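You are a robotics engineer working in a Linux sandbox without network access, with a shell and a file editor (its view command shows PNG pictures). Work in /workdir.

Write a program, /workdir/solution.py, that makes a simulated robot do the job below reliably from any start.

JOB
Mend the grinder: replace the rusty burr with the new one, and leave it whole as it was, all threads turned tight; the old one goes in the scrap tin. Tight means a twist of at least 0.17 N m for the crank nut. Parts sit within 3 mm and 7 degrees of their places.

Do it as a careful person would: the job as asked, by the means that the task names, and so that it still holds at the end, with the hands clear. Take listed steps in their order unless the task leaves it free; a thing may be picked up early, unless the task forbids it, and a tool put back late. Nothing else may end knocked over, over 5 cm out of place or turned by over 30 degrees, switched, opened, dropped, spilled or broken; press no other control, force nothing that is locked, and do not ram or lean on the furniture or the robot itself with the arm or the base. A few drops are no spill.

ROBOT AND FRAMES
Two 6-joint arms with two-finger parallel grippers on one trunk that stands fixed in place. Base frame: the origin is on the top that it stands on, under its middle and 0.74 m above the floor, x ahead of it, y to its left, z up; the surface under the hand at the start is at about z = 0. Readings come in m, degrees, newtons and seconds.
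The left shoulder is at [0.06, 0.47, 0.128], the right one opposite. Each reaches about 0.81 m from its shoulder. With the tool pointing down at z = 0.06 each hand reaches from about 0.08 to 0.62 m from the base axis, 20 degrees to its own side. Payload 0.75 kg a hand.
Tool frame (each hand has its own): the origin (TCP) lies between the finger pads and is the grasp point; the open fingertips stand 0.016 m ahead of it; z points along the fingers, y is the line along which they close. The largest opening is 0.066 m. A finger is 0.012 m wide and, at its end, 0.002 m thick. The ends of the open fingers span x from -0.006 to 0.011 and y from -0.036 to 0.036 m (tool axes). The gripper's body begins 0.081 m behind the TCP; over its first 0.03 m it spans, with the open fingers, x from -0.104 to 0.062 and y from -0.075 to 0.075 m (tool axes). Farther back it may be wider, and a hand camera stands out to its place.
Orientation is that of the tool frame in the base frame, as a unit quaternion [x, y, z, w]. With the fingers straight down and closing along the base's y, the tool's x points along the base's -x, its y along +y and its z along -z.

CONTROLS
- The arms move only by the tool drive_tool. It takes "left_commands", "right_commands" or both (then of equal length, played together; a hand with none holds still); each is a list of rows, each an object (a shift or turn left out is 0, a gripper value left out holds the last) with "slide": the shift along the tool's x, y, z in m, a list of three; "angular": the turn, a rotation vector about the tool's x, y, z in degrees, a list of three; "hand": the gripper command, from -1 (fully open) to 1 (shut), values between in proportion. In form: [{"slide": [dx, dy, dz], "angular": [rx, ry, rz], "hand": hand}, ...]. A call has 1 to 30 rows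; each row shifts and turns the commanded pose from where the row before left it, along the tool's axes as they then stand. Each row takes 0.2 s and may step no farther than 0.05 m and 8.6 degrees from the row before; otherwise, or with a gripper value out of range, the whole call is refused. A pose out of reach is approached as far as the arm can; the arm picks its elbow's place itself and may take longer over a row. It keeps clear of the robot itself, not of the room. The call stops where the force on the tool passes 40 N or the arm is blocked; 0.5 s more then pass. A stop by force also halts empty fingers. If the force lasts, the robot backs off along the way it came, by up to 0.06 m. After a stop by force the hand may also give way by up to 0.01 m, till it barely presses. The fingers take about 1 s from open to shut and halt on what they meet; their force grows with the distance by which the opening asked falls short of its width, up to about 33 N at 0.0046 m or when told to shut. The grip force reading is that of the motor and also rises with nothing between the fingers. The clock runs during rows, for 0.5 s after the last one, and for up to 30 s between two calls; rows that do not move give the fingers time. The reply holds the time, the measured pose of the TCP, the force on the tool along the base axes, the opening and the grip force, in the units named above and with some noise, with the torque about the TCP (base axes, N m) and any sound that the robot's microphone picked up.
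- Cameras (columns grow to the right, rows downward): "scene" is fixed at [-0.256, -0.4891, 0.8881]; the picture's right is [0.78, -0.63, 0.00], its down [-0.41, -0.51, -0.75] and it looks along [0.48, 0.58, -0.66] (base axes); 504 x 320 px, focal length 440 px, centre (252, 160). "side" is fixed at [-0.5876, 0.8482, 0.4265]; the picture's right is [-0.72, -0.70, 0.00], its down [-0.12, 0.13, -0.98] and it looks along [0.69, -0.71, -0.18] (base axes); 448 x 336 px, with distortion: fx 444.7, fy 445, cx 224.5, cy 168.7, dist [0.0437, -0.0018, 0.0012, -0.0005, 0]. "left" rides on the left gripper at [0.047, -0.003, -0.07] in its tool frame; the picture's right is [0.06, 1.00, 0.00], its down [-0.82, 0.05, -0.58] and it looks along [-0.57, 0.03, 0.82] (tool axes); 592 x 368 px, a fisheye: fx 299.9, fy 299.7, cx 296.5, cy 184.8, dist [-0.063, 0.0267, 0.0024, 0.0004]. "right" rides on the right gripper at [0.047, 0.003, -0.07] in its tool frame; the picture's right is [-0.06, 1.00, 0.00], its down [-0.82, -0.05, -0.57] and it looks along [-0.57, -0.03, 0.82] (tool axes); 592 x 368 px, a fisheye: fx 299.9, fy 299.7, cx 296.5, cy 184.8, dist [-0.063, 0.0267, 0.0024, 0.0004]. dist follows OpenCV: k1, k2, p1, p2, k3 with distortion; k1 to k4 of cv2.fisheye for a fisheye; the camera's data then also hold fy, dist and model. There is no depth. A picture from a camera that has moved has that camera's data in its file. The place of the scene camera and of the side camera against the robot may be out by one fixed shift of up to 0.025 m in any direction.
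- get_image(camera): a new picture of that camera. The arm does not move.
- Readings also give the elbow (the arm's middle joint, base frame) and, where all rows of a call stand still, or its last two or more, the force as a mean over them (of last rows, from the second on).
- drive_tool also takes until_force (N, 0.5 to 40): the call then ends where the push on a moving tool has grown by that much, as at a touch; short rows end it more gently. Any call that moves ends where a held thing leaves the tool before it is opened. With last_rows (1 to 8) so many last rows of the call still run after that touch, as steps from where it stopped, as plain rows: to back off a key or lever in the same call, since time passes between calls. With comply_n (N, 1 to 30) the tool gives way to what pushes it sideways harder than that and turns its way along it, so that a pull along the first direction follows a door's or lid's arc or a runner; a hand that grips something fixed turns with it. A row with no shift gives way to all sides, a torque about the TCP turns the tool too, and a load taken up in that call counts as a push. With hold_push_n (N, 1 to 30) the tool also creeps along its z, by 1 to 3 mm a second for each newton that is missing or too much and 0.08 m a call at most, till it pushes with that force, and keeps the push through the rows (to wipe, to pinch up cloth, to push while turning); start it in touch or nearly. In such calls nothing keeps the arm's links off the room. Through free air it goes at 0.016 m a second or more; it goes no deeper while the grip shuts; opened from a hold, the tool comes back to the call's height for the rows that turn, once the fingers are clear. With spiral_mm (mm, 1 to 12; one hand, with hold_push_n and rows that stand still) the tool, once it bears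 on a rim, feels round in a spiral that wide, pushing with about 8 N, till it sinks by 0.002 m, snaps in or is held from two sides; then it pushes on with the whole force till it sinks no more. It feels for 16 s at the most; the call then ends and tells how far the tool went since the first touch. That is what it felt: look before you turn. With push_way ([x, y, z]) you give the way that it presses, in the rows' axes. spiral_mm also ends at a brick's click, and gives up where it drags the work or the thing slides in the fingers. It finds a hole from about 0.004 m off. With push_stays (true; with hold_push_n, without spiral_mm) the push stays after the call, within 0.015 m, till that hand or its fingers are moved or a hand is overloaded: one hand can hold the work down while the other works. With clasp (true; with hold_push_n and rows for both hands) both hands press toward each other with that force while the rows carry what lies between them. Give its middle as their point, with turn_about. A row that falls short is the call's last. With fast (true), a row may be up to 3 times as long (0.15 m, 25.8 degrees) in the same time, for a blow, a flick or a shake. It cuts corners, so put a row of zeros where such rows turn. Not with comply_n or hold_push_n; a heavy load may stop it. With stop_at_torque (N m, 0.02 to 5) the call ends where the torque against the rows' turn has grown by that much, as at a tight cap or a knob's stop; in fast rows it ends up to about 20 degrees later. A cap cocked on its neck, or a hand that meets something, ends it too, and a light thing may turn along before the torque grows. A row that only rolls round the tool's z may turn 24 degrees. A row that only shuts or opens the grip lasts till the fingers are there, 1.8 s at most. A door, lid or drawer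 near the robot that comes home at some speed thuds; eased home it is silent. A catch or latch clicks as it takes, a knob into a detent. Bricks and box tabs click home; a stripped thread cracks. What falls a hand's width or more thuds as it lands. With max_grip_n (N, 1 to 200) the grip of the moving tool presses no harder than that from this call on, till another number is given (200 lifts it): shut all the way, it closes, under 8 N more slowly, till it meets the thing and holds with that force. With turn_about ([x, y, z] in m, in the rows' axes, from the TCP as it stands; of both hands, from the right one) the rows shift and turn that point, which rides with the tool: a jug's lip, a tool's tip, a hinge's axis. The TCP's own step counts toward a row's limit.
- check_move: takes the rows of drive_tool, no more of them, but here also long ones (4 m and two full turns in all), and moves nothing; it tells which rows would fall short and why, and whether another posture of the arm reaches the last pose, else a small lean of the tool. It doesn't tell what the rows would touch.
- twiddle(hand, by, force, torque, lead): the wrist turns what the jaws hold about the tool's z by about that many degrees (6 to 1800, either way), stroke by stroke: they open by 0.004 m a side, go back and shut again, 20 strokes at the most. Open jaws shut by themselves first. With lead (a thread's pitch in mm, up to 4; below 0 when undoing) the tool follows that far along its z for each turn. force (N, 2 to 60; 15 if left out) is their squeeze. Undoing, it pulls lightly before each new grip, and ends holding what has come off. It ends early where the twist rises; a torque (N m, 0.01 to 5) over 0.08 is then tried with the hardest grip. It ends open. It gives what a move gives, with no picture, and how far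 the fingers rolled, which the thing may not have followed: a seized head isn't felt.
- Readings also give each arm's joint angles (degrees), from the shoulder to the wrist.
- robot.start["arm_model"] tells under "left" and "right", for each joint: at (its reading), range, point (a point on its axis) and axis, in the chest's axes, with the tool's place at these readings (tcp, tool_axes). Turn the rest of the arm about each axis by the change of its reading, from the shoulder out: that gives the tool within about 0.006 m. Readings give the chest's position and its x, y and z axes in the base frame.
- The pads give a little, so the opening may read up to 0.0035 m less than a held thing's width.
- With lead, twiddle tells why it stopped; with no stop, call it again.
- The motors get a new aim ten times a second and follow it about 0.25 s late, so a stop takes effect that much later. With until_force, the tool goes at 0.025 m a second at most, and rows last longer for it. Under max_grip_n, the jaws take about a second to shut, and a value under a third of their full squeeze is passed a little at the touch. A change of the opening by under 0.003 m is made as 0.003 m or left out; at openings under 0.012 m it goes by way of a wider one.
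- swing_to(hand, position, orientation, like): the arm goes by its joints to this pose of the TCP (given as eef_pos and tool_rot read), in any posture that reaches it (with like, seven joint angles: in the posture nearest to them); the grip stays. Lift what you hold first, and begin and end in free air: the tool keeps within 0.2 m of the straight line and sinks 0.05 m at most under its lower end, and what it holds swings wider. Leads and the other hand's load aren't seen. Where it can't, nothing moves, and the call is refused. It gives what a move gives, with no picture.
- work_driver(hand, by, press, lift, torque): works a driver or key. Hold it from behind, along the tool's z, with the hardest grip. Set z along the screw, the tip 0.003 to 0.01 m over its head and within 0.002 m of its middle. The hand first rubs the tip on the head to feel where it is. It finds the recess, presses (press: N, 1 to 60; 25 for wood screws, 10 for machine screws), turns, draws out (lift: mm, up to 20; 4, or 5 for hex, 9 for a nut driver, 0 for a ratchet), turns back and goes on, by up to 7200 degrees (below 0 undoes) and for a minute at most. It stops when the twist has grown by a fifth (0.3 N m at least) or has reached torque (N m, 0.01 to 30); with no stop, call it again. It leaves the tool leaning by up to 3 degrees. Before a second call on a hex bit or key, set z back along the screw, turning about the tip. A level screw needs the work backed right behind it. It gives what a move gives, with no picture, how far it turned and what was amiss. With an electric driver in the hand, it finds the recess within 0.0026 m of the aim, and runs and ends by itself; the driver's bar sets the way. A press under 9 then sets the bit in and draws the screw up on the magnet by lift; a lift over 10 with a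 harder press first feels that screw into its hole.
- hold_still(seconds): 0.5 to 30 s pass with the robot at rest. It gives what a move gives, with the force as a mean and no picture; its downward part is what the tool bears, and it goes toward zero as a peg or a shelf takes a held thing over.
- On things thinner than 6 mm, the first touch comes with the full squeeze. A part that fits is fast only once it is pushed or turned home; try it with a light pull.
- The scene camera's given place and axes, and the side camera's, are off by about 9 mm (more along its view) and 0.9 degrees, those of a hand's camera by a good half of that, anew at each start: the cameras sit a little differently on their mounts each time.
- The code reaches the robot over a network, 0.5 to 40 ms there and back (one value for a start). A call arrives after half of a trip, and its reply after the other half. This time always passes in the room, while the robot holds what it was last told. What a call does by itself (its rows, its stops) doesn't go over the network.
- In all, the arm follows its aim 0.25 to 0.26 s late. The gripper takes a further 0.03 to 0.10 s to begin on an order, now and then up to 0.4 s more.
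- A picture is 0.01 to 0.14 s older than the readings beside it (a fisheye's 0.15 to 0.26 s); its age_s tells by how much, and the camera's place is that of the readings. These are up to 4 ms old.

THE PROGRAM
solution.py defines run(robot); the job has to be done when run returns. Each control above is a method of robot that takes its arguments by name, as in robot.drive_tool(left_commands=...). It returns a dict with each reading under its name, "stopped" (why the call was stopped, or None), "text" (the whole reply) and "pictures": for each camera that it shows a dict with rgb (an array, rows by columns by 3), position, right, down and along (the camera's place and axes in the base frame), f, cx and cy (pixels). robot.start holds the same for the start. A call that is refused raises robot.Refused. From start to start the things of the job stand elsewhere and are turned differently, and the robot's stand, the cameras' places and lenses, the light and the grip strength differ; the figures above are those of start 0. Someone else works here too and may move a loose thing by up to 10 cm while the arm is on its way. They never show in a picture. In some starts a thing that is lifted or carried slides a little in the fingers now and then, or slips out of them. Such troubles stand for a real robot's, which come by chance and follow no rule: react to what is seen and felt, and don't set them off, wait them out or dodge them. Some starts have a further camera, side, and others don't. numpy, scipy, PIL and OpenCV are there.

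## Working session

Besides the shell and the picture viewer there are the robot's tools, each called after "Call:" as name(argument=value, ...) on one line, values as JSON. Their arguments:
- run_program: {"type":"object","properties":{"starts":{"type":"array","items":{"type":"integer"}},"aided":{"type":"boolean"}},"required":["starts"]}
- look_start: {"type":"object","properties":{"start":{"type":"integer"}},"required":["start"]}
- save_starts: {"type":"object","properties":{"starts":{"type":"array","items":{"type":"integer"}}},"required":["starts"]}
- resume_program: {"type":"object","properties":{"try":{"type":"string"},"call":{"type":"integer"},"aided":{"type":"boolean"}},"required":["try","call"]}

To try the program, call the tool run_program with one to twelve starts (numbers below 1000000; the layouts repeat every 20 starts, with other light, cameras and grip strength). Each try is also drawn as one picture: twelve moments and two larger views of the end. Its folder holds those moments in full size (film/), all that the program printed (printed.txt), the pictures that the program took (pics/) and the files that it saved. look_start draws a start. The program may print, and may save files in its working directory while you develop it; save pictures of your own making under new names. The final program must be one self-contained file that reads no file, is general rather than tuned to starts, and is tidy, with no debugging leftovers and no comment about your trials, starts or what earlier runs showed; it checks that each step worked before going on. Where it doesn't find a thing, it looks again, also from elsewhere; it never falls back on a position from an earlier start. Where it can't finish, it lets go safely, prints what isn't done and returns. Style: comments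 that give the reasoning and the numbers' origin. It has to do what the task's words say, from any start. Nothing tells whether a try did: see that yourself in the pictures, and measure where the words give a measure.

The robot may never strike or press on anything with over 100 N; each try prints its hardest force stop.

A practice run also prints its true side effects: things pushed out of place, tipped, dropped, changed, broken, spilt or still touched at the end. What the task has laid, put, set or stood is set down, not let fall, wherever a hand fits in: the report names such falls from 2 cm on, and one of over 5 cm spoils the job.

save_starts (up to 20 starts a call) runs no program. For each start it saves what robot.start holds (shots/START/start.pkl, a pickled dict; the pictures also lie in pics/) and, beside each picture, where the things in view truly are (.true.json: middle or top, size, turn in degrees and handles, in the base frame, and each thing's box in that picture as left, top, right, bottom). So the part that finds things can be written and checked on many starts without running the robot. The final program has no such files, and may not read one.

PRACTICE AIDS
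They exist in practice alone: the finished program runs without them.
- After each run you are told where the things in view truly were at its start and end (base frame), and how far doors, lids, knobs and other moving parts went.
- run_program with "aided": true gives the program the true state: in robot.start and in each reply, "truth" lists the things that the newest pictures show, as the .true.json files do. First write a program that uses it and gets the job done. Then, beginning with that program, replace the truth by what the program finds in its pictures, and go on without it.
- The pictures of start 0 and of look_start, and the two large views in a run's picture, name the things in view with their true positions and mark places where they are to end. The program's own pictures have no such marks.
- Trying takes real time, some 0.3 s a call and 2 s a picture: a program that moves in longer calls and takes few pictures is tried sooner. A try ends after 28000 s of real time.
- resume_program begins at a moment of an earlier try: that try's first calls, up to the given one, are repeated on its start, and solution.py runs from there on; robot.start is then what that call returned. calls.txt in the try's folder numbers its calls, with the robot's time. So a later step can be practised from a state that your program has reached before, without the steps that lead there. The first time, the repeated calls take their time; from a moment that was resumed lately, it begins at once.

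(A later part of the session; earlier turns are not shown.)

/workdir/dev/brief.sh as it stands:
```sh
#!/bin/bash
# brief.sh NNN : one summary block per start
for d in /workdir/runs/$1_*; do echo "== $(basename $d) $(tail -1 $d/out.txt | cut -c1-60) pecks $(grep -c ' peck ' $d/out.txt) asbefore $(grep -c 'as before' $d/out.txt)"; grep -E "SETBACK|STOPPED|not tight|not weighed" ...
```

Call:
run_program(starts=[80,81,82,83,84,85,86,87,88,92,97,98])

```text
start 80: the program ran to its end; ended at 842 s after 540 calls; force stops 0; side effects: none; picture: runs/035_start80/film.png
truly, at the start (base frame, m): new burr middle [0.186, 0.257, 0.011], turned 46.0 degrees; grinder hopper middle [0.245, 0.1, 0.138], turned -90.0 degrees; grinder crank middle [0.245, 0.058, 0.189], turned -90.0 degrees; crank nut middle [0.245, 0.1, 0.188], turned -90.0 degrees; rusty burr middle [0.245, 0.1, 0.108], turned -90.0 degrees; scrap tin top [0.239, -0.068, 0.004], turned 89.0 degrees; grinder drawer middle [0.227, 0.1, 0.028], slid to 0.0 (shut 0.0, open 0.065); leaflet middle [0.469, 0.013, 0.133], turned -97.0 degrees
truly, at the end (base frame, m): new burr middle [0.246, 0.1, 0.108], turned 91.0 degrees; grinder hopper middle [0.245, 0.1, 0.138], turned -90.0 degrees; grinder crank middle [0.245, 0.058, 0.189], turned -90.0 degrees; crank nut middle [0.245, 0.1, 0.189], turned -68.0 degrees; rusty burr middle [0.243, -0.071, 0.015], turned -61.0 degrees; scrap tin top [0.239, -0.068, 0.004], turned 89.0 degrees
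truly, parts that move: grinder drawer slides from 0 (shut) to 65 (open) mm: 0 at the start, 0 to 0 on the way, 0 at the end
The grinder is mended; its crank nut is turned to 0.27 N m.

start 81: the program ran to its end; ended at 840 s after 551 calls; force stops 0; side effects: none; picture: runs/035_start81/film.png
truly, at the start (base frame, m): new burr middle [0.094, 0.205, 0.011], turned 87.0 degrees; grinder hopper middle [0.245, 0.1, 0.138], turned -90.0 degrees; grinder crank middle [0.245, 0.058, 0.189], turned -90.0 degrees; crank nut middle [0.245, 0.1, 0.188], turned -90.0 degrees; rusty burr middle [0.245, 0.1, 0.108], turned -90.0 degrees; scrap tin top [0.185, -0.201, 0.004], turned -82.0 degrees; grinder drawer middle [0.227, 0.1, 0.028], slid to 0.0 (shut 0.0, open 0.065); leaflet middle [0.522, 0.113, 0.133], turned -80.0 degrees; scrap tin middle [0.185, -0.201, 0.013], turned -82.0 degrees
truly, at the end (base frame, m): new burr middle [0.246, 0.099, 0.108], turned 90.0 degrees; grinder hopper middle [0.246, 0.1, 0.138], turned -90.0 degrees; grinder crank middle [0.245, 0.058, 0.189], turned -90.0 degrees; crank nut middle [0.245, 0.1, 0.189], turned -4.0 degrees; rusty burr middle [0.186, -0.2, 0.015], turned -92.0 degrees; scrap tin top [0.185, -0.201, 0.004], turned -82.0 degrees; scrap tin middle [0.185, -0.201, 0.013], turned -82.0 degrees
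truly, parts that move: grinder drawer slides from 0 (shut) to 65 (open) mm: 0 at the start, 0 to 0 on the way, 0 at the end
The grinder is mended; its crank nut is turned to 0.29 N m.

start 82: the program ran to its end; ended at 836 s after 580 calls; force stops 0; side effects: none; picture: runs/035_start82/film.png
truly, at the start (base frame, m): new burr middle [0.257, 0.276, 0.011], turned 43.0 degrees; grinder hopper middle [0.195, 0.0, 0.138], turned -90.0 degrees; grinder crank middle [0.195, -0.042, 0.189], turned -90.0 degrees; crank nut middle [0.195, 0.0, 0.188], turned -90.0 degrees; rusty burr middle [0.195, 0.0, 0.108], turned -90.0 degrees; scrap tin top [0.273, -0.288, 0.004], turned -51.0 degrees; scrap tin middle [0.273, -0.288, 0.013], turned -51.0 degrees; leaflet middle [0.536, -0.053, 0.133], turned -96.0 degrees; grinder drawer middle [0.177, 0.0, 0.028], slid to 0.0 (shut 0.0, open 0.065)
truly, at the end (base frame, m): new burr middle [0.196, 0.0, 0.108], turned -90.0 degrees; grinder hopper middle [0.195, 0.0, 0.138], turned -90.0 degrees; grinder crank middle [0.194, -0.042, 0.189], turned -91.0 degrees; crank nut middle [0.195, 0.0, 0.188], turned -28.0 degrees; rusty burr middle [0.27, -0.287, 0.015], turned -150.0 degrees; scrap tin top [0.273, -0.288, 0.004], turned -51.0 degrees; scrap tin middle [0.273, -0.288, 0.013], turned -51.0 degrees
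truly, parts that move: grinder drawer slides from 0 (shut) to 65 (open) mm: 0 at the start, 0 to 0 on the way, 0 at the end
The grinder is mended; its crank nut is turned to 0.27 N m.

start 83: the program ran to its end; ended at 896 s after 621 calls; force stops 0; side effects: none; picture: runs/035_start83/film.png
truly, at the start (base frame, m): new burr middle [0.124, -0.052, 0.011], turned -66.0 degrees; grinder hopper middle [0.195, 0.1, 0.138], turned -90.0 degrees; grinder crank middle [0.195, 0.058, 0.189], turned -90.0 degrees; crank nut middle [0.195, 0.1, 0.188], turned -90.0 degrees; rusty burr middle [0.195, 0.1, 0.108], turned -90.0 degrees; scrap tin top [0.121, -0.204, 0.004], turned -119.0 degrees; leaflet middle [0.402, -0.009, 0.133], turned -91.0 degrees; grinder drawer middle [0.177, 0.1, 0.028], slid to 0.0 (shut 0.0, open 0.065); scrap tin middle [0.121, -0.204, 0.013], turned -119.0 degrees
truly, at the end (base frame, m): new burr middle [0.195, 0.1, 0.108], turned -90.0 degrees; grinder hopper middle [0.195, 0.099, 0.138], turned -90.0 degrees; grinder crank middle [0.195, 0.058, 0.189], turned -91.0 degrees; crank nut middle [0.195, 0.1, 0.189], turned 1.0 degrees; rusty burr middle [0.12, -0.201, 0.015], turned -90.0 degrees; scrap tin top [0.121, -0.204, 0.004], turned -119.0 degrees; scrap tin middle [0.121, -0.204, 0.013], turned -119.0 degrees
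truly, parts that move: grinder drawer slides from 0 (shut) to 65 (open) mm: 0 at the start, 0 to 0 on the way, 0 at the end
The grinder is mended; its crank nut is turned to 0.26 N m.

start 84: the program ran to its end; ended at 899 s after 595 calls; force stops 0; side effects: none; picture: runs/035_start84/film.png
truly, at the start (base frame, m): new burr middle [0.196, 0.165, 0.011], turned -137.0 degrees; grinder hopper middle [0.245, 0.0, 0.138], turned -90.0 degrees; grinder crank middle [0.245, -0.042, 0.189], turned -90.0 degrees; crank nut middle [0.245, 0.0, 0.188], turned -90.0 degrees; rusty burr middle [0.245, 0.0, 0.108], turned -90.0 degrees; scrap tin top [0.132, -0.24, 0.004], turned -128.0 degrees; grinder drawer middle [0.227, 0.0, 0.028], slid to 0.0 (shut 0.0, open 0.065); scrap tin middle [0.132, -0.24, 0.013], turned -128.0 degrees; leaflet middle [0.551, 0.067, 0.133], turned -92.0 degrees
truly, at the end (base frame, m): new burr middle [0.245, -0.001, 0.108], turned -90.0 degrees; grinder hopper middle [0.245, 0.0, 0.138], turned -90.0 degrees; grinder crank middle [0.245, -0.042, 0.189], turned -91.0 degrees; crank nut middle [0.245, 0.0, 0.189], turned -35.0 degrees; rusty burr middle [0.127, -0.24, 0.015], turned -120.0 degrees; scrap tin top [0.132, -0.24, 0.004], turned -128.0 degrees; scrap tin middle [0.132, -0.24, 0.013], turned -128.0 degrees
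truly, parts that move: grinder drawer slides from 0 (shut) to 65 (open) mm: 0 at the start, 0 to 0 on the way, 0 at the end
The grinder is mended; its crank nut is turned to 0.26 N m.

start 85: the program ran to its end; ended at 1096 s after 768 calls; force stops 0; side effects: none; picture: runs/035_start85/film.png
truly, at the start (base frame, m): new burr middle [0.359, 0.216, 0.011], turned 31.0 degrees; grinder hopper middle [0.295, 0.05, 0.138], turned -90.0 degrees; grinder crank middle [0.295, 0.008, 0.189], turned -90.0 degrees; crank nut middle [0.295, 0.05, 0.188], turned -90.0 degrees; rusty burr middle [0.295, 0.05, 0.108], turned -90.0 degrees; scrap tin top [0.41, -0.21, 0.004], turned -73.0 degrees; grinder drawer middle [0.277, 0.05, 0.028], slid to 0.0 (shut 0.0, open 0.065); leaflet middle [0.59, 0.185, 0.133], turned -107.0 degrees; scrap tin middle [0.41, -0.21, 0.013], turned -73.0 degrees
truly, at the end (base frame, m): new burr middle [0.295, 0.05, 0.108], turned -90.0 degrees; grinder hopper middle [0.295, 0.051, 0.138], turned -90.0 degrees; grinder crank middle [0.295, 0.008, 0.189], turned -91.0 degrees; crank nut middle [0.295, 0.05, 0.189], turned -16.0 degrees; rusty burr middle [0.407, -0.208, 0.015], turned -121.0 degrees; scrap tin top [0.41, -0.21, 0.004], turned -73.0 degrees; scrap tin middle [0.41, -0.21, 0.013], turned -73.0 degrees
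truly, parts that move: grinder drawer slides from 0 (shut) to 65 (open) mm: 0 at the start, 0 to 0 on the way, 0 at the end
Trying again: the hopper slipped out of the fingers.
Trying again: the crank does not lie as it did.
Trying again: the crank does not go on.
The grinder is mended; its crank nut is turned to 0.27 N m.

start 86: the program ran to its end; ended at 896 s after 600 calls; force stops 0; side effects: none; picture: runs/035_start86/film.png
truly, at the start (base frame, m): new burr middle [0.165, 0.362, 0.011], turned -178.0 degrees; grinder hopper middle [0.195, 0.05, 0.138], turned -90.0 degrees; grinder crank middle [0.195, 0.008, 0.189], turned -90.0 degrees; crank nut middle [0.195, 0.05, 0.188], turned -90.0 degrees; rusty burr middle [0.195, 0.05, 0.108], turned -90.0 degrees; scrap tin top [0.136, -0.172, 0.004], turned -53.0 degrees; leaflet middle [0.435, 0.114, 0.133], turned -94.0 degrees; grinder drawer middle [0.177, 0.05, 0.028], slid to 0.0 (shut 0.0, open 0.065)
truly, at the end (base frame, m): new burr middle [0.196, 0.05, 0.108], turned 90.0 degrees; grinder hopper middle [0.195, 0.05, 0.138], turned -92.0 degrees; grinder crank middle [0.195, 0.008, 0.189], turned -91.0 degrees; crank nut middle [0.195, 0.05, 0.189], turned 26.0 degrees; rusty burr middle [0.132, -0.174, 0.015], turned -120.0 degrees; scrap tin top [0.136, -0.172, 0.004], turned -53.0 degrees
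truly, parts that move: grinder drawer slides from 0 (shut) to 65 (open) mm: 0 at the start, 0 to 0 on the way, 0 at the end
The grinder is mended; its crank nut is turned to 0.30 N m.

start 87: the program ran to its end; ended at 1021 s after 670 calls; force stops 0; side effects: none; picture: runs/035_start87/film.png
truly, at the start (base frame, m): new burr middle [0.385, 0.011, 0.011], turned -174.0 degrees; grinder hopper middle [0.245, -0.05, 0.138], turned -90.0 degrees; grinder crank middle [0.245, -0.092, 0.189], turned -90.0 degrees; crank nut middle [0.245, -0.05, 0.188], turned -90.0 degrees; rusty burr middle [0.245, -0.05, 0.108], turned -90.0 degrees; scrap tin top [0.388, -0.254, 0.004], turned -89.0 degrees; scrap tin middle [0.388, -0.254, 0.013], turned -89.0 degrees; grinder drawer middle [0.227, -0.05, 0.028], slid to 0.0 (shut 0.0, open 0.065)
truly, at the end (base frame, m): new burr middle [0.245, -0.051, 0.108], turned -90.0 degrees; grinder hopper middle [0.245, -0.05, 0.138], turned -91.0 degrees; grinder crank middle [0.244, -0.092, 0.189], turned -92.0 degrees; crank nut middle [0.245, -0.05, 0.188], turned -32.0 degrees; rusty burr middle [0.389, -0.255, 0.015], turned -150.0 degrees; scrap tin top [0.388, -0.254, 0.004], turned -89.0 degrees; scrap tin middle [0.388, -0.254, 0.013], turned -89.0 degrees
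truly, parts that move: grinder drawer slides from 0 (shut) to 65 (open) mm: 0 at the start, 0 to 0 on the way, 0 at the end
Trying again: the hopper does not go on.
Trying again: the crank is not to be made out in the fingers.
Trying again: the crank is not to be made out in the fingers.
The grinder is mended; its crank nut is turned to 0.28 N m.

start 88: the program ran to its end; ended at 950 s after 647 calls; force stops 0; side effects: none; picture: runs/035_start88/film.png
truly, at the start (base frame, m): new burr middle [0.279, 0.257, 0.011], turned 103.0 degrees; grinder hopper middle [0.295, 0.1, 0.138], turned -90.0 degrees; grinder crank middle [0.295, 0.058, 0.189], turned -90.0 degrees; crank nut middle [0.295, 0.1, 0.188], turned -90.0 degrees; rusty burr middle [0.295, 0.1, 0.108], turned -90.0 degrees; scrap tin top [0.186, -0.209, 0.004], turned -67.0 degrees; grinder drawer middle [0.277, 0.1, 0.028], slid to 0.0 (shut 0.0, open 0.065); leaflet middle [0.516, 0.11, 0.133], turned -88.0 degrees; scrap tin middle [0.186, -0.209, 0.013], turned -67.0 degrees
truly, at the end (base frame, m): new burr middle [0.295, 0.101, 0.108], turned 88.0 degrees; grinder hopper middle [0.295, 0.1, 0.138], turned -91.0 degrees; grinder crank middle [0.295, 0.058, 0.189], turned -91.0 degrees; crank nut middle [0.295, 0.1, 0.189], turned -23.0 degrees; rusty burr middle [0.183, -0.207, 0.015], turned -29.0 degrees; scrap tin top [0.186, -0.209, 0.004], turned -67.0 degrees; scrap tin middle [0.186, -0.209, 0.013], turned -67.0 degrees
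truly, parts that move: grinder drawer slides from 0 (shut) to 65 (open) mm: 0 at the start, 0 to 0 on the way, 0 at the end
The grinder is mended; its crank nut is turned to 0.27 N m.

start 92: the program ran to its end; ended at 850 s after 523 calls; force stops 0; side effects: none; picture: runs/035_start92/film.png
truly, at the start (base frame, m): new burr middle [0.205, 0.163, 0.011], turned -80.0 degrees; grinder hopper middle [0.295, 0.0, 0.138], turned -90.0 degrees; grinder crank middle [0.295, -0.042, 0.189], turned -90.0 degrees; crank nut middle [0.295, 0.0, 0.188], turned -90.0 degrees; rusty burr middle [0.295, 0.0, 0.108], turned -90.0 degrees; scrap tin top [0.24, -0.174, 0.004], turned -77.0 degrees; scrap tin middle [0.24, -0.174, 0.013], turned -77.0 degrees; grinder drawer middle [0.277, 0.0, 0.028], slid to 0.0 (shut 0.0, open 0.065)
truly, at the end (base frame, m): new burr middle [0.296, -0.001, 0.108], turned -90.0 degrees; grinder hopper middle [0.295, 0.0, 0.138], turned -90.0 degrees; grinder crank middle [0.295, -0.042, 0.189], turned -91.0 degrees; crank nut middle [0.295, 0.0, 0.189], turned -20.0 degrees; rusty burr middle [0.24, -0.173, 0.015], turned -120.0 degrees; scrap tin top [0.24, -0.174, 0.004], turned -77.0 degrees; scrap tin middle [0.24, -0.174, 0.013], turned -77.0 degrees
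truly, parts that move: grinder drawer slides from 0 (shut) to 65 (open) mm: 0 at the start, 0 to 0 on the way, 0 at the end
The grinder is mended; its crank nut is turned to 0.28 N m.

start 97: the program ran to its end; ended at 865 s after 556 calls; force stops 0; side effects: none; picture: runs/035_start97/film.png
truly, at the start (base frame, m): new burr middle [0.239, 0.185, 0.011], turned -93.0 degrees; grinder hopper middle [0.295, -0.05, 0.138], turned -90.0 degrees; grinder crank middle [0.295, -0.092, 0.189], turned -90.0 degrees; crank nut middle [0.295, -0.05, 0.188], turned -90.0 degrees; rusty burr middle [0.295, -0.05, 0.108], turned -90.0 degrees; scrap tin top [0.252, -0.255, 0.004], turned -81.0 degrees; scrap tin middle [0.252, -0.255, 0.013], turned -81.0 degrees; grinder drawer middle [0.277, -0.05, 0.028], slid to 0.0 (shut 0.0, open 0.065)
truly, at the end (base frame, m): new burr middle [0.295, -0.049, 0.108], turned -90.0 degrees; grinder hopper middle [0.295, -0.049, 0.138], turned -90.0 degrees; grinder crank middle [0.295, -0.092, 0.189], turned -91.0 degrees; crank nut middle [0.295, -0.05, 0.189], turned -63.0 degrees; rusty burr middle [0.253, -0.253, 0.015], turned -150.0 degrees; scrap tin top [0.252, -0.255, 0.004], turned -81.0 degrees; scrap tin middle [0.252, -0.255, 0.013], turned -81.0 degrees
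truly, parts that move: grinder drawer slides from 0 (shut) to 65 (open) mm: 0 at the start, 0 to 0 on the way, 0 at the end
Trying again: the new burr slipped out of the fingers.
The grinder is mended; its crank nut is turned to 0.28 N m.

start 98: the program ran to its end; ended at 924 s after 605 calls; force stops 0; side effects: none; picture: runs/035_start98/film.png
truly, at the start (base frame, m): new burr middle [0.099, 0.261, 0.011], turned -103.0 degrees; grinder hopper middle [0.295, 0.15, 0.138], turned -90.0 degrees; grinder crank middle [0.295, 0.108, 0.189], turned -90.0 degrees; crank nut middle [0.295, 0.15, 0.188], turned -90.0 degrees; rusty burr middle [0.295, 0.15, 0.108], turned -90.0 degrees; scrap tin top [0.347, -0.196, 0.004], turned -122.0 degrees; grinder drawer middle [0.277, 0.15, 0.028], slid to 0.0 (shut 0.0, open 0.065); leaflet middle [0.509, 0.141, 0.133], turned -102.0 degrees; scrap tin middle [0.347, -0.196, 0.013], turned -122.0 degrees
truly, at the end (base frame, m): new burr middle [0.295, 0.149, 0.108], turned -90.0 degrees; grinder hopper middle [0.295, 0.15, 0.138], turned -90.0 degrees; grinder crank middle [0.295, 0.108, 0.189], turned -91.0 degrees; crank nut middle [0.295, 0.15, 0.189], turned -23.0 degrees; rusty burr middle [0.346, -0.196, 0.015], turned -148.0 degrees; scrap tin top [0.347, -0.195, 0.004], turned -122.0 degrees; scrap tin middle [0.347, -0.195, 0.013], turned -122.0 degrees; grinder drawer middle [0.277, 0.15, 0.028], slid to 0.0 (shut 0.0, open 0.065)
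truly, parts that move: grinder drawer slides from 0 (shut) to 65 (open) mm: 0 at the start, 0 to 0 on the way, 0 at the end
The grinder is mended; its crank nut is turned to 0.29 N m.
```

```bash
cd /workdir && dev/brief.sh 035; grep -n "" runs/035_start87/out.txt | sed -n '/put the hopper back/,/screw the crank nut/p' | cut -c1-150 | grep -v creep | head -90
```

```text
== 035_start80 [540 p62 842s] END 0 842.4 pecks 0 asbefore 0
[517 p57 805s]   not tight 0.13 [0.   0.18 0.19 0.27 0.22 0.26 0.2  0.18 0.16 0.16 0.12] 0.0236
== 035_start81 [551 p62 840s] END 0 840.2 pecks 1 asbefore 0
== 035_start82 [580 p62 836s] END 0 836.0 pecks 6 asbefore 1
== 035_start83 [621 p62 896s] END 0 895.7 pecks 8 asbefore 0
== 035_start84 [595 p62 898s] END 0 898.5 pecks 2 asbefore 0
[564 p57 858s]   not tight 0.1 [0.   0.24 0.22 0.16 0.1  0.12 0.08 0.   0.09 0.13 0.24] 0.0232
== 035_start85 [768 p90 1096s] END 0 1095.8 pecks 3 asbefore 1
[310 p44 507s] SETBACK the hopper slipped out of the fingers
[429 p59 653s] SETBACK the crank does not lie as it did
[583 p77 824s] SETBACK the crank does not go on
== 035_start86 [600 p68 896s] END 0 895.9 pecks 3 asbefore 0
== 035_start87 [670 p73 1021s] END 0 1021.3 pecks 3 asbefore 2
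[333 p45 546s] SETBACK the hopper does not go on
[445 p53 686s] SETBACK the crank is not to be made out in the fingers
[450 p55 691s] SETBACK the crank is not to be made out in the fingers
[626 p68 968s]   not tight 0.1 [0.   0.16 0.2  0.2  0.19 0.22 0.14 0.16 0.09 0.1  0.03] 0.0235
[640 p68 983s]   not tight 0.1 [0.   0.25 0.17 0.14 0.16 0.14 0.07 0.05 0.17 0.22 0.25] 0.0232
== 035_start88 [647 p70 950s] END 0 949.8 pecks 5 asbefore 0
[615 p64 905s]   not tight 0.14 [ 0.   -0.01  0.03  0.08  0.13  0.11  0.17  0.2   0.23  0.19  0.22] 0.0232
== 035_start92 [523 p62 850s] END 0 850.3 pecks 0 asbefore 0
== 035_start97 [556 p62 865s] END 0 865.0 pecks 0 asbefore 1
[275 p39 464s] SETBACK the new burr slipped out of the fingers
[512 p57 815s]   not tight 0.13 [ 0.    0.12  0.09  0.17  0.18  0.2   0.17  0.13  0.09  0.1  -0.01] 0.0235
[527 p57 830s]   not tight 0.13 [ 0.    0.19  0.14  0.14  0.1   0.07 -0.06  0.04  0.13  0.16  0.22] 0.0232
== 035_start98 [605 p71 924s] END 0 923.8 pecks 2 asbefore 0
[574 p66 882s]   not tight 0.12 [0.   0.11 0.15 0.13 0.08 0.05 0.05 0.09 0.16 0.2  0.23] 0.0232
195:[285 p40 485s] ===== put the hopper back
196:[285 p40 485s] checkpoint 6 call 285
197:[289 p41 494s]     known hopper 0.92 212
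198:[289 p41 494s]   note hopper at [ 294.5 -440.8   30.5] yaw -83.0 tilt 0.0
199:[289 p41 494s] plan hopper seat right 0.15 turn 90 lean 12 seat 0
200:[293 p42 498s]     known hopper 0.86 252
201:[293 p42 498s]   note hopper at [ 294.2 -440.8   31. ] yaw -82.9 tilt 0.0
202:[296 p43 501s]     known hopper 0.82 278
203:[296 p43 501s]   note hopper at [ 293.7 -440.8   30.9] yaw -83.0 tilt 0.0
204:[300 p43 505s]   at grip [ 0.37 -0.23 -0.42  0.19  0.09 -0.1 ]
205:[305 p44 510s]   weigh hopper [-0.2   0.02 -0.35  0.12 -0.46 -0.16] 0.81 239
206:[310 p45 525s]   weigh hopper [] as before 0.66
207:[310 p45 525s]   over gate [ 2.18  0.79 63.45 -0.85  0.05 -0.05] at [250.7 -48.2 201.5] yaw 0.1 tilt 0.8
229:[333 p45 546s] SETBACK the hopper does not go on
230:[337 p46 552s]   weigh hopper [-0.06 -0.02 -0.34 -0.36  2.8   0.21] 0.71 214
231:[342 p47 560s]   weigh hopper [ 0.01 -0.01 -0.01 -0.27  0.    0.07] 0.69 206
232:[342 p47 560s]   over gate [ 1.22  0.04 67.67 -0.34  0.26 -0.28] at [249.7 -48.7 205.7] yaw -0.1 tilt 0.4
255:[368 p47 585s]     peck 0.5500000000000002 0.9526279441628824 0.0
267:[380 p47 594s]     peck -1.1 1.3471114790620885e-16 0.0
283:[396 p47 606s]     peck 0.5500000000000002 -0.9526279441628824 0.0
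301:[417 p47 622s]   home [-0.92  1.02  1.03 -0.14 -1.58 -0.04] at [249.  -48.6 139. ] yaw 0.1 tilt 1.6
302:[423 p48 629s]   calibrate right [ 0.23 -0.28  1.04 -0.05 -0.03  0.13] 0.94 100
303:[423 p48 629s]   mounted hopper [ 0.67  0.76 -0.38  0.94 -0.09 -1.01] 0.95 at [249.2 -48.4 137.6] yaw -0.8 tilt 0.9
304:[423 p48 629s] ===== put the crank back
305:[423 p48 629s] checkpoint 7 call 423
306:[426 p49 634s]     known crank 1.0 93
307:[426 p49 634s]   note crank at [ 232.5 -257.6   19. ] yaw -39.1 tilt 0.0
308:[426 p49 634s] plan crank seat right 0.15 turn 90 lean 12 seat 0
309:[430 p50 640s]     known crank 0.96 99
310:[430 p50 640s]   note crank at [ 232.4 -257.    18.7] yaw -39.2 tilt 0.0
311:[433 p51 643s]     known crank 0.71 68
312:[433 p51 643s]     blob [0.53 0.06 0.03] 0.24 5 10
313:[433 p51 643s]     blob [ 0.28 -0.15  0.03] 0.0 0 133
314:[433 p51 643s]     blob [ 0.26 -0.15  0.03] 0.0 0 0
315:[433 p51 643s]     blob [0.51 0.05 0.03] 0.25 7 75
316:[433 p51 643s]     blob [ 0.5  -0.13  0.03] 0.3 15 76
317:[433 p51 643s]     blob [ 0.26 -0.23  0.01] 0.67 63 5
318:[433 p51 643s]     blob [ 0.24 -0.25  0.01] 0.16 35 66
319:[433 p51 643s]     blob [ 0.33 -0.27  0.01] 0.12 9 2
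320:[433 p51 643s]     blob [ 0.34 -0.22  0.01] 0.38 33 0
321:[433 p51 643s]     blob [ 0.33 -0.29  0.01] 0.33 36 40
322:[433 p51 643s]   note crank at [ 230.3 -259.6   31.3] yaw -39.5 tilt 7.4
323:[437 p51 672s]   at grip [ 0.1  -0.41 -0.66 -0.13  0.32  0.23]
324:[441 p52 676s]   weigh crank [ -3.12   0.14   4.63   0.18 -22.83  -0.01] 0.8 78
325:[445 p53 686s]   calibrate right [-0.01 -0.06  0.18 -0.15  0.22 -0.14] 0.85 147
326:[445 p53 686s] SETBACK the crank is not to be made out in the fingers
327:[450 p55 691s]   calibrate right [-0.27 -0.07  0.04 -0.12  0.38 -0.06] 0.89 157
328:[450 p55 691s] SETBACK the crank is not to be made out in the fingers
335:[465 p57 711s]   down [ 0.22 -0.27  2.45  0.02  0.48  0.04] [ 0.7 -1.2 11.9]
336:[471 p58 718s]     known crank 0.95 86
337:[471 p58 718s]   note crank at [ 217.4 -289.6   19.6] yaw -53.7 tilt 0.0
338:[471 p58 718s] plan crank seat right 2.56 turn 90 lean 12 seat 0
339:[475 p59 723s]     known crank 0.93 98
340:[475 p59 723s]   note crank at [ 217.1 -289.2   18.7] yaw -53.5 tilt 0.0
341:[478 p60 726s]     known crank 0.95 87
342:[478 p60 726s]   note crank at [ 216.6 -289.2   19.4] yaw -53.6 tilt 0.0
343:[484 p60 732s]   at grip [ 0.09 -0.44  0.81 -0.07 -0.06 -0.14]
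344:[488 p61 735s]   weigh crank [-0.12 -0.05 -0.3   0.04 -2.03 -0.22] 1.0 84
345:[492 p62 746s]   calibrate right [ 0.43 -0.53 -0.3  -0.77 -0.15 -0.98] 0.93 96
346:[492 p62 746s]   weigh crank [] as before 0.73
347:[492 p62 746s]   over gate [ 0.27 -1.07 35.88 -0.53  0.13 -0.04] at [249.  -92.1 225.3] yaw 0.1 tilt 0.5
369:[515 p62 763s]   home [-1.02  0.34  0.15  0.71 -1.15  0.  ] at [247.8 -90.7 188.6] yaw 0.2 tilt 1.3
370:[521 p63 772s]   calibrate right [-0.1  -0.04  0.58 -0.24  0.   -0.22] 0.69 250
371:[521 p63 772s]   mounted crank [ 0.02  0.47 -0.3   4.32 -0.02 -0.8 ] 0.81 at [248.2 -91.9 185.5] yaw -0.6 tilt 4.3
372:[521 p63 772s] ===== screw the crank nut tight
```

```bash
cd /workdir && grep -n "" runs/035_start85/out.txt | sed -n '/put the hopper back/,/screw the crank nut/p' | cut -c1-150 | head -170
```

```text
194:[288 p40 477s] ===== put the hopper back
195:[288 p40 477s] checkpoint 6 call 288
196:[291 p41 483s]     known hopper 0.89 199
197:[291 p41 483s]   note hopper at [293.2 402.1  29.8] yaw 72.6 tilt 0.0
198:[291 p41 483s] plan hopper seat left 0.18 turn -90 lean 12 seat 0
199:[295 p42 489s]     known hopper 0.9 244
200:[295 p42 489s]   note hopper at [290.4 399.9  29.8] yaw 72.9 tilt 0.0
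201:[298 p43 492s]     known hopper 0.85 291
202:[298 p43 492s]   note hopper at [289.8 400.2  29.9] yaw 72.6 tilt 0.0
203:[302 p43 497s]   at grip [-0.2   0.52  0.22 -0.02  0.34  0.05]
204:[307 p44 502s]   weigh hopper [-1.7  -0.08  2.65  0.34 -0.14 -0.12] 0.86 281
205:[308 p44 505s]   stopped: stopped in row 8 (left hand): the held thing left the tool; the commanded pose is now the measured one
206:[310 p44 507s] SETBACK the hopper slipped out of the fingers
207:[316 p45 514s]     known hopper 0.03 5
208:[316 p45 514s]     blob [0.3  0.47 0.04] 0.7 102 64
209:[316 p45 514s]   note hopper at [296.5 460.7  38.2] yaw 85.1 tilt 64.1
210:[316 p45 514s] plan hopper seat left 4.83 turn 0 lean 15 table 0
211:[319 p46 520s] parking hopper [0.35 0.26 0.03] -6 1.05 1.05
212:[324 p47 531s]     known hopper 0.85 244
213:[324 p47 531s]   note hopper at [298.2 460.1  38.2] yaw 85.5 tilt 64.4
214:[327 p48 534s]     known hopper 0.75 266
215:[327 p48 534s]     blob [0.29 0.46 0.04] 0.76 271 65
216:[327 p48 534s]     blob [0.36 0.48 0.04] 0.19 48 158
217:[327 p48 534s]   note hopper at [297.1 460.6  38.5] yaw 84.8 tilt 64.9
218:[331 p48 542s]   at grip [ 0.19  0.43  0.4   0.07 -0.1  -0.14]
219:[335 p49 546s]   weigh hopper [-3.23  0.04  3.03  3.52 -5.65 14.22] 0.83 272
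220:[338 p50 553s]   weigh hopper [-1.06  0.01  0.34 -0.01 -4.47  0.13] 0.86 273
221:[343 p50 558s]     creep [ 0.08  0.06  7.08  0.03 -0.   -0.07] 0.0 [ 1.1 -0.8  0.2]
222:[344 p50 559s]     creep [ 0.07 -0.01  5.3   0.01  0.01 -0.08] 0.0 [ 1.4 -0.5 -0.1]
223:[345 p50 560s]     creep [ 0.03  0.16  4.44 -0.   -0.01 -0.09] 0.0 [ 0.9 -1.1 -1. ]
224:[346 p50 560s]     creep [-0.18  0.23  2.81 -0.    0.02 -0.11] 0.0 [ 0.3 -0.4  0. ]
225:[347 p50 561s]     creep [-0.29  0.64  1.65 -0.01  0.04 -0.05] 0.0 [ 0.9 -0.8  0. ]
226:[348 p50 562s]     creep [ 0.01  0.27 -0.16 -0.    0.07 -0.07] 0.0 [ 0.8 -1.  -0.2]
227:[349 p50 562s]     creep [-0.14  0.29 -0.93 -0.05  0.02 -0.1 ] 1.2 [0.9 0.3 5. ]
228:[350 p50 563s]     creep [ 0.93  0.78 -1.21 -0.12 -0.17 -0.02] 2.9 [ 0.7 -1.1  7.9]
229:[351 p50 564s]     creep [ 1.26  0.78 -1.3  -0.17 -0.26 -0.03] 4.9 [-0.4  1.1 12. ]
230:[351 p50 564s]   down [ 1.26  0.78 -1.3  -0.17 -0.26 -0.03] [-0.4  1.1 12. ]
231:[357 p51 570s]     known hopper 0.9 200
232:[357 p51 570s]   note hopper at [350.6 259.6  30. ] yaw -7.0 tilt 0.0
233:[357 p51 570s] plan hopper seat left 1.47 turn -90 lean 12 seat 0
234:[361 p52 580s]     known hopper 0.9 235
235:[361 p52 580s]   note hopper at [352.8 263.8  29.9] yaw -7.1 tilt 0.0
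236:[364 p53 583s]     known hopper 0.85 283
237:[364 p53 583s]   note hopper at [352.  263.1  30. ] yaw -6.9 tilt 0.0
238:[368 p53 588s]   at grip [ 0.39 -0.03  0.33 -0.08 -0.12 -0.17]
239:[373 p54 592s]   weigh hopper [-0.96 -0.07  1.08 -0.7   0.15 -0.06] 0.81 251
240:[378 p55 605s]   weigh hopper [-0.01  0.03 -0.09  0.18  0.15 -0.16] 0.8 264
241:[378 p55 605s]   over gate [ 0.32 -1.03 64.7   0.67  0.33  0.05] at [290.4  52.  202.7] yaw 0.1 tilt 0.7
242:[379 p55 607s]     creep [ 0.36 -0.43 63.68  0.83  0.27  0.05] 0.0 [  7.7 -10.2   1.3]
243:[380 p55 608s]     creep [ 0.11 -0.13 60.37  0.98  0.37  0.09] 0.0 [  6.5 -10.9   1.7]
244:[381 p55 608s]     creep [ 0.11 -0.32 60.41  0.91  0.32  0.09] 1.0 [ 6.7 -9.1 -0.3]
245:[382 p55 609s]     creep [-0.02  0.12 57.74  0.97  0.37  0.15] 0.0 [  7.7 -10.9   1.1]
246:[383 p55 610s]     creep [ 0.07 -0.09 57.72  0.91  0.34  0.15] 1.0 [  7.4 -10.1   1.2]
247:[384 p55 610s]     creep [-0.13  0.03 55.85  0.93  0.35  0.19] 0.0 [ 7.  -9.8  0.3]
248:[385 p55 611s]     creep [-0.26  0.49 52.86  0.99  0.39  0.27] 0.0 [  7.7 -10.7   0.7]
249:[386 p55 612s]     creep [ 0.1   0.2  51.28  0.92  0.34  0.33] 0.0 [  6.9 -10.4   1.6]
250:[387 p55 613s]     creep [-0.07  0.01 48.53  0.91  0.21 -0.42] 0.0 [  7.1 -11.    0.3]
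251:[388 p55 613s]     creep [-0.55  0.38 47.19  0.95  0.39 -0.26] 0.0 [  7.6 -10.5   0. ]
252:[389 p55 614s]     creep [-0.27 -0.05 46.69  0.83  0.31 -0.18] 1.5 [ 6.5 -9.6  0.8]
253:[390 p55 615s]     creep [-0.08 -0.63 44.82  0.67  0.25  0.14] 0.0 [ 6.4 -8.2  0.1]
254:[391 p55 616s]     creep [ 0.14 -0.06 42.53  0.86  0.23  0.27] 0.0 [ 7.4 -9.4  0.9]
255:[392 p55 616s]     creep [ 0.27 -0.44 42.47  0.76  0.15  0.33] 0.9 [ 7.1 -9.3  1.3]
256:[393 p55 617s]     creep [ 0.35 -0.26 40.97  0.78  0.15  0.35] 0.0 [ 7.2 -7.5  0.9]
257:[394 p55 618s]     creep [ 0.19 -0.58 39.24  0.72  0.12  0.36] 0.0 [ 5.9 -8.8  0.4]
258:[395 p55 619s]     creep [ 0.53 -0.25 36.37  0.8   0.16  0.46] 0.0 [ 7.3 -9.3 -0.5]
259:[397 p55 621s]     creep [ 0.19  0.37 16.35  0.14  0.15 -0.03] 1.0 [ 6.7 -9.4 -0.5]
260:[398 p55 622s]     creep [ 0.12  0.45 14.36  0.14  0.2   0.05] 0.0 [  5.8 -10.   -0.4]
261:[399 p55 622s]     creep [ 0.14  0.41 14.34  0.11  0.17  0.06] 1.0 [ 4.8 -7.  -2.1]
262:[400 p55 623s]     creep [ 0.07 -0.3  11.39 -0.2   0.16 -0.02] 0.0 [ 6.8 -9.5 -0.7]
263:[401 p55 624s]     creep [-0.15 -0.09  9.67 -0.22  0.14 -0.06] 0.0 [ 5.3 -9.8 -0.8]
264:[402 p55 625s]     creep [ 0.09 -0.2   8.57 -0.3   0.11 -0.11] 0.0 [ 5.3 -8.9  0.3]
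265:[403 p55 625s]     creep [ 0.08  0.08  7.48 -0.27  0.12 -0.09] 0.0 [ 5.5 -7.8 -0.9]
266:[404 p55 626s]     creep [-0.05 -0.19  5.77 -0.42  0.14 -0.09] 0.0 [ 5.1 -8.5 -0.3]
267:[405 p55 627s]     creep [-0.23 -0.03  3.78 -0.46  0.12 -0.01] 0.0 [ 5.8 -7.2 -0.7]
268:[406 p55 628s]     creep [ 0.04  0.12  3.06 -0.51  0.1   0.03] 0.0 [ 4.4 -8.   0.1]
269:[407 p55 628s]     creep [ 0.03  0.13  2.65 -0.52  0.09  0.04] 0.6 [ 3.9 -7.1 -0.6]
270:[408 p55 629s]     creep [ 0.07  0.02  1.05 -0.63  0.13  0.14] 0.0 [ 4.6 -7.2 -0.1]
271:[409 p55 630s]     creep [-0.4  -0.06  0.27 -0.6   0.16  0.11] 0.0 [ 4.4 -8.2  0.6]
272:[410 p55 631s]     creep [-0.29 -0.1   0.26 -0.64  0.15  0.15] 1.0 [ 5.5 -7.8  2.1]
273:[411 p55 631s]     creep [-0.43 -0.05  0.18 -0.82  0.02  0.17] 2.9 [ 4.8 -7.7  3.8]
274:[412 p55 632s]     creep [-0.57 -0.06  0.06 -1.13 -0.1   0.15] 4.8 [ 4.  -7.5  5.9]
275:[413 p55 633s]     creep [-0.59 -0.08 -0.02 -1.22 -0.2   0.05] 6.7 [ 4.2 -5.1  5.6]
276:[413 p55 633s]   home [-0.59 -0.08 -0.02 -1.22 -0.2   0.05] at [289.8  52.  138. ] yaw 0.1 tilt 1.2
277:[419 p56 639s]   calibrate left [ 0.83  0.24 -0.29  0.08 -0.46 -0.33] 0.98 104
278:[419 p56 639s]   mounted hopper [-0.1  -0.57 -0.77 -0.53 -0.13 -0.19] 0.91 at [290.1  52.4 137.2] yaw -0.2 tilt 0.5
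279:[419 p56 639s] ===== put the crank back
280:[419 p56 639s] checkpoint 7 call 419
281:[422 p57 644s]     known crank 0.96 125
282:[422 p57 644s]   note crank at [189.8 259.8  18.6] yaw 32.1 tilt 0.0
283:[422 p57 644s] plan crank seat left 0.16 turn -90 lean 12 seat 0
284:[426 p58 650s]     known crank 0.97 127
285:[426 p58 650s]   note crank at [188.1 260.1  18.6] yaw 32.0 tilt 0.0
286:[429 p59 653s]     known crank 0.03 4
287:[429 p59 653s]     blob [0.19 0.31 0.03] 0.96 131 0
288:[429 p59 653s]   note crank at [164.8 338.2  18.4] yaw 35.2 tilt 0.0
289:[429 p59 653s] SETBACK the crank does not lie as it did
290:[435 p60 666s]     known crank 0.97 101
291:[435 p60 666s]   note crank at [169.  337.   18.5] yaw 34.1 tilt 0.0
292:[435 p60 666s] plan crank seat left 3.4 turn -90 lean 0 table 0
293:[438 p61 674s] parking crank [0.31 0.22 0.02] -15 0.76 0.76
294:[442 p62 679s]     known crank 0.94 112
295:[442 p62 679s]   note crank at [165.1 337.6  18.5] yaw 34.4 tilt 0.0
296:[445 p63 682s]     known crank 0.93 88
297:[445 p63 682s]   note crank at [164.6 337.5  18.5] yaw 34.6 tilt 0.0
298:[449 p63 686s]   at grip [-0.12  0.09 -0.19  0.08  0.02  0.06]
299:[453 p64 690s]   weigh crank [-0.15  0.29  2.32  0.63 -0.31  0.35] 0.98 94
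300:[456 p65 696s]   weigh crank [-0.15 -0.03  0.24  0.22 -0.11  0.06] 1.0 104
301:[459 p65 699s]     creep [-0.45  0.34  5.63  0.07  0.26 -0.12] 0.0 [ 1.5 -1.7  1.1]
302:[460 p65 700s]     creep [-0.87  0.75  3.35  0.24  0.46 -0.01] 0.0 [-1.4  1.   0.8]
303:[461 p65 701s]     creep [-0.9   0.67  2.36  0.29  0.51 -0.02] 0.0 [-1.   1.6  0.3]
304:[462 p65 701s]     creep [-0.43  0.14  1.95  0.18  0.4  -0.02] 0.6 [-0.1 -0.7  1.5]
305:[463 p65 702s]     creep [ 0.14 -0.24  0.57  0.11  0.33 -0.02] 0.0 [-0.2  0.5  2. ]
306:[464 p65 703s]     creep [ 0.83 -1.07 -1.53 -0.01  0.19 -0.05] 0.0 [ 1.2 -0.1  1.9]
307:[465 p65 704s]     creep [ 0.93 -1.19 -1.89 -0.04  0.15 -0.06] 1.6 [0.9 0.4 8. ]
308:[466 p65 704s]     creep [ 0.91 -1.28 -1.91  0.02 -0.04  0.15] 3.6 [ 0.7 -1.2 13. ]
309:[466 p65 704s]   down [ 0.91 -1.28 -1.91  0.02 -0.04  0.15] [ 0.7 -1.2 13. ]
310:[472 p66 712s]     known crank 0.97 114
311:[472 p66 712s]   note crank at [310.1 218.2  18.4] yaw 75.4 tilt 0.0
312:[472 p66 712s] plan crank seat left 1.39 turn -90 lean 12 seat 0
313:[476 p67 716s]     known crank 1.0 108
314:[476 p67 716s]   note crank at [307.4 219.4  18.5] yaw 74.9 tilt 0.0
315:[479 p68 719s]     known crank 0.98 157
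316:[479 p68 719s]   note crank at [309.4 219.4  18.4] yaw 75.0 tilt 0.0
317:[484 p68 725s]   at grip [ 0.24  0.29 -0.5   0.06  0.13  0.44]
318:[488 p69 728s]   weigh crank [-1.52 -0.14  0.9   1.3   0.09 -0.72] 0.98 145
319:[492 p70 739s]   calibrate left [-1.23  0.86 -0.06  0.6   0.13 -0.09] 0.88 161
320:[492 p70 739s]   weigh crank [ 0.12  0.02  0.28 -0.55  5.17 -0.29] 0.95 131
321:[492 p70 739s]   over gate [ 0.43 -2.34 35.24  5.28 -0.6   0.3 ] at [291.    8.2 220.2] yaw 0.3 tilt 5.3
322:[498 p70 744s]     creep [-0.42 -0.73 31.45 -0.2   0.22  0.02] 2.1 [ 6.  -7.5  2.2]
323:[499 p70 744s]     creep [-0.61 -0.06 29.62 -0.1   0.26 -0.02] 0.0 [ 6.7 -8.1  3.1]
324:[500 p70 745s]     creep [-0.68  0.22 26.88 -0.02  0.25 -0.05] 0.0 [ 5.7 -7.9  3.2]
325:[501 p70 746s]     creep [-0.39 -0.34 25.28 -0.19  0.07 -0.29] 0.0 [ 5.4 -8.6  2.8]
326:[502 p70 747s]     creep [-0.2  -0.64 24.88 -0.28 -0.01 -0.34] 0.6 [ 6.1 -7.2  2.6]
327:[503 p70 747s]     creep [-0.07 -0.8  24.29 -0.35 -0.11 -0.39] 2.0 [ 4.5 -7.9  2.2]
328:[504 p70 748s]     creep [ 0.1  -0.7  21.16 -0.37 -0.15 -0.39] 0.0 [ 5.6 -9.   2.1]
329:[506 p70 750s]     creep [-0.41 -0.84 19.28 -0.31 -0.12 -0.15] 0.0 [ 5.6 -8.2  1.8]
330:[507 p70 750s]     creep [-0.41 -0.73 17.13 -0.29 -0.12  0.01] 0.0 [ 5.4 -9.7  2.3]
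331:[508 p70 751s]     creep [-0.71 -0.71 15.47 -0.12 -0.48  0.11] 0.0 [ 5.8 -9.6  2.1]
332:[509 p70 752s]     creep [-0.21 -0.83 12.87 -0.13 -0.89  0.03] 0.0 [ 5.  -8.3 -0.4]
333:[510 p70 753s]     creep [-0.69 -0.86 12.94 -0.16 -0.86 -0.25] 1.1 [ 3.  -7.2 -0.8]
334:[511 p70 754s]     creep [-0.87 -0.91 12.75  0.01 -1.13 -0.35] 2.9 [ 4.7 -7.   1.7]
335:[512 p70 754s]     creep [-0.01 -0.92 11.19 -0.03 -1.35 -0.25] 0.0 [ 5.2 -9.2  3.4]
336:[513 p70 755s]     creep [-0.05 -1.12 10.7  -0.1  -1.3  -0.23] 0.5 [ 3.7 -8.2  4.3]
337:[514 p70 756s]     creep [-0.12 -1.4   9.27 -0.2  -1.3  -0.2 ] 0.0 [ 4.  -8.   3.4]
338:[515 p70 756s]     creep [-0.26 -1.45  7.54 -0.26 -1.3  -0.13] 0.0 [ 3.8 -7.6  2.6]
339:[516 p70 757s]     creep [-0.21 -1.25  5.95 -0.24 -1.31 -0.1 ] 0.0 [ 2.9 -6.6  3. ]
340:[517 p70 758s]     creep [-0.34 -1.36  3.91 -0.22 -1.5  -0.13] 0.0 [ 4.2 -9.6  2.1]
341:[518 p70 759s]     creep [-0.34 -1.22  3.32 -0.35 -1.62 -0.1 ] 0.0 [  4.9 -10.3   0.4]
342:[519 p70 760s]     creep [-0.34 -1.22  3.32 -0.35 -1.62 -0.1 ] 1.0 [  6.4 -13.1   4.4]
343:[520 p70 760s]     creep [-0.45 -1.25  3.25 -0.4  -2.05  0.02] 2.9 [  4.2 -10.7   6.3]
344:[521 p70 761s]     creep [-0.45 -1.13  3.2  -0.42 -2.15  0.01] 4.9 [ 3.4 -7.9  7.8]
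345:[522 p70 762s]     creep [-0.54 -1.16  2.72 -0.77 -2.5   0.04] 6.4 [ 1.8 -8.5  8.7]
346:[522 p70 762s]   home [-0.54 -1.16  2.72 -0.77 -2.5   0.04] at [289.8   9.1 192.3] yaw 0.1 tilt 2.6
347:[528 p71 768s]   calibrate left [ 0.63 -0.7  -0.32 -0.68 -0.09  0.06] 0.85 224
348:[528 p71 768s]   mounted crank [ 0.27 -0.08  3.13  4.16 -2.68  0.94] 0.9 at [290.4   8.8 189. ] yaw 1.0 tilt 4.9
349:[531 p72 773s]   calibrate left [-1.31 -0.27 -0.92 -0.3   0.72 -0.41] 0.81 268
350:[531 p72 773s]   mounted crank [ 0.11 -0.08  3.87  3.94 -0.37  0.32] 0.9 at [290.6   8.9 189.9] yaw 0.3 tilt 4.0
351:[534 p73 779s]   calibrate left [ 2.23  0.52 -0.35  0.31 -0.78  0.38] 0.81 269
352:[534 p73 779s]   mounted crank [-0.43  0.06  3.94  4.38 -1.75  0.79] 0.76 at [289.9   8.9 189.6] yaw 0.8 tilt 4.7
353:[534 p73 779s] plan crank seat left 1.33 turn -90 lean 12 seat 0
354:[538 p74 785s]   calibrate left [-1.08  0.25 -0.2  -0.21 -0.04 -0.26] 0.88 229
355:[541 p75 788s]   calibrate left [-0.76  0.71  0.43  0.86  0.1   0.2 ] 0.88 177
356:[544 p75 792s]   at grip [-0.67  0.11  0.6   0.26  0.09 -0.32]
357:[548 p76 796s]   weigh crank [-0.89 -0.57  1.72  1.5  -0.16 -0.28] 0.97 138
358:[551 p77 799s]   calibrate left [ 0.24  0.09 -0.12 -0.24  0.02 -0.22] 0.94 166
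359:[551 p77 799s]   weigh crank [-0.02  0.05  0.29  0.31 -0.17  0.01] 0.98 141
360:[551 p77 799s]   over gate [ 0.78 -0.38 36.96 -0.04  0.24  0.23] at [291.3   9.9 226. ] yaw 0.3 tilt 0.2
361:[553 p77 801s]     creep [ 0.15 -0.95 31.06 -0.31  0.11 -0.16] 0.0 [ 6.7 -8.1  2.3]
362:[554 p77 802s]     creep [ 0.11 -0.95 29.15 -0.32  0.1  -0.13] 0.0 [ 5.8 -8.7  3.3]
363:[555 p77 802s]     creep [-0.66  0.01 27.26 -0.06  0.06 -0.16] 0.0 [ 6.3 -9.2  2.9]
```

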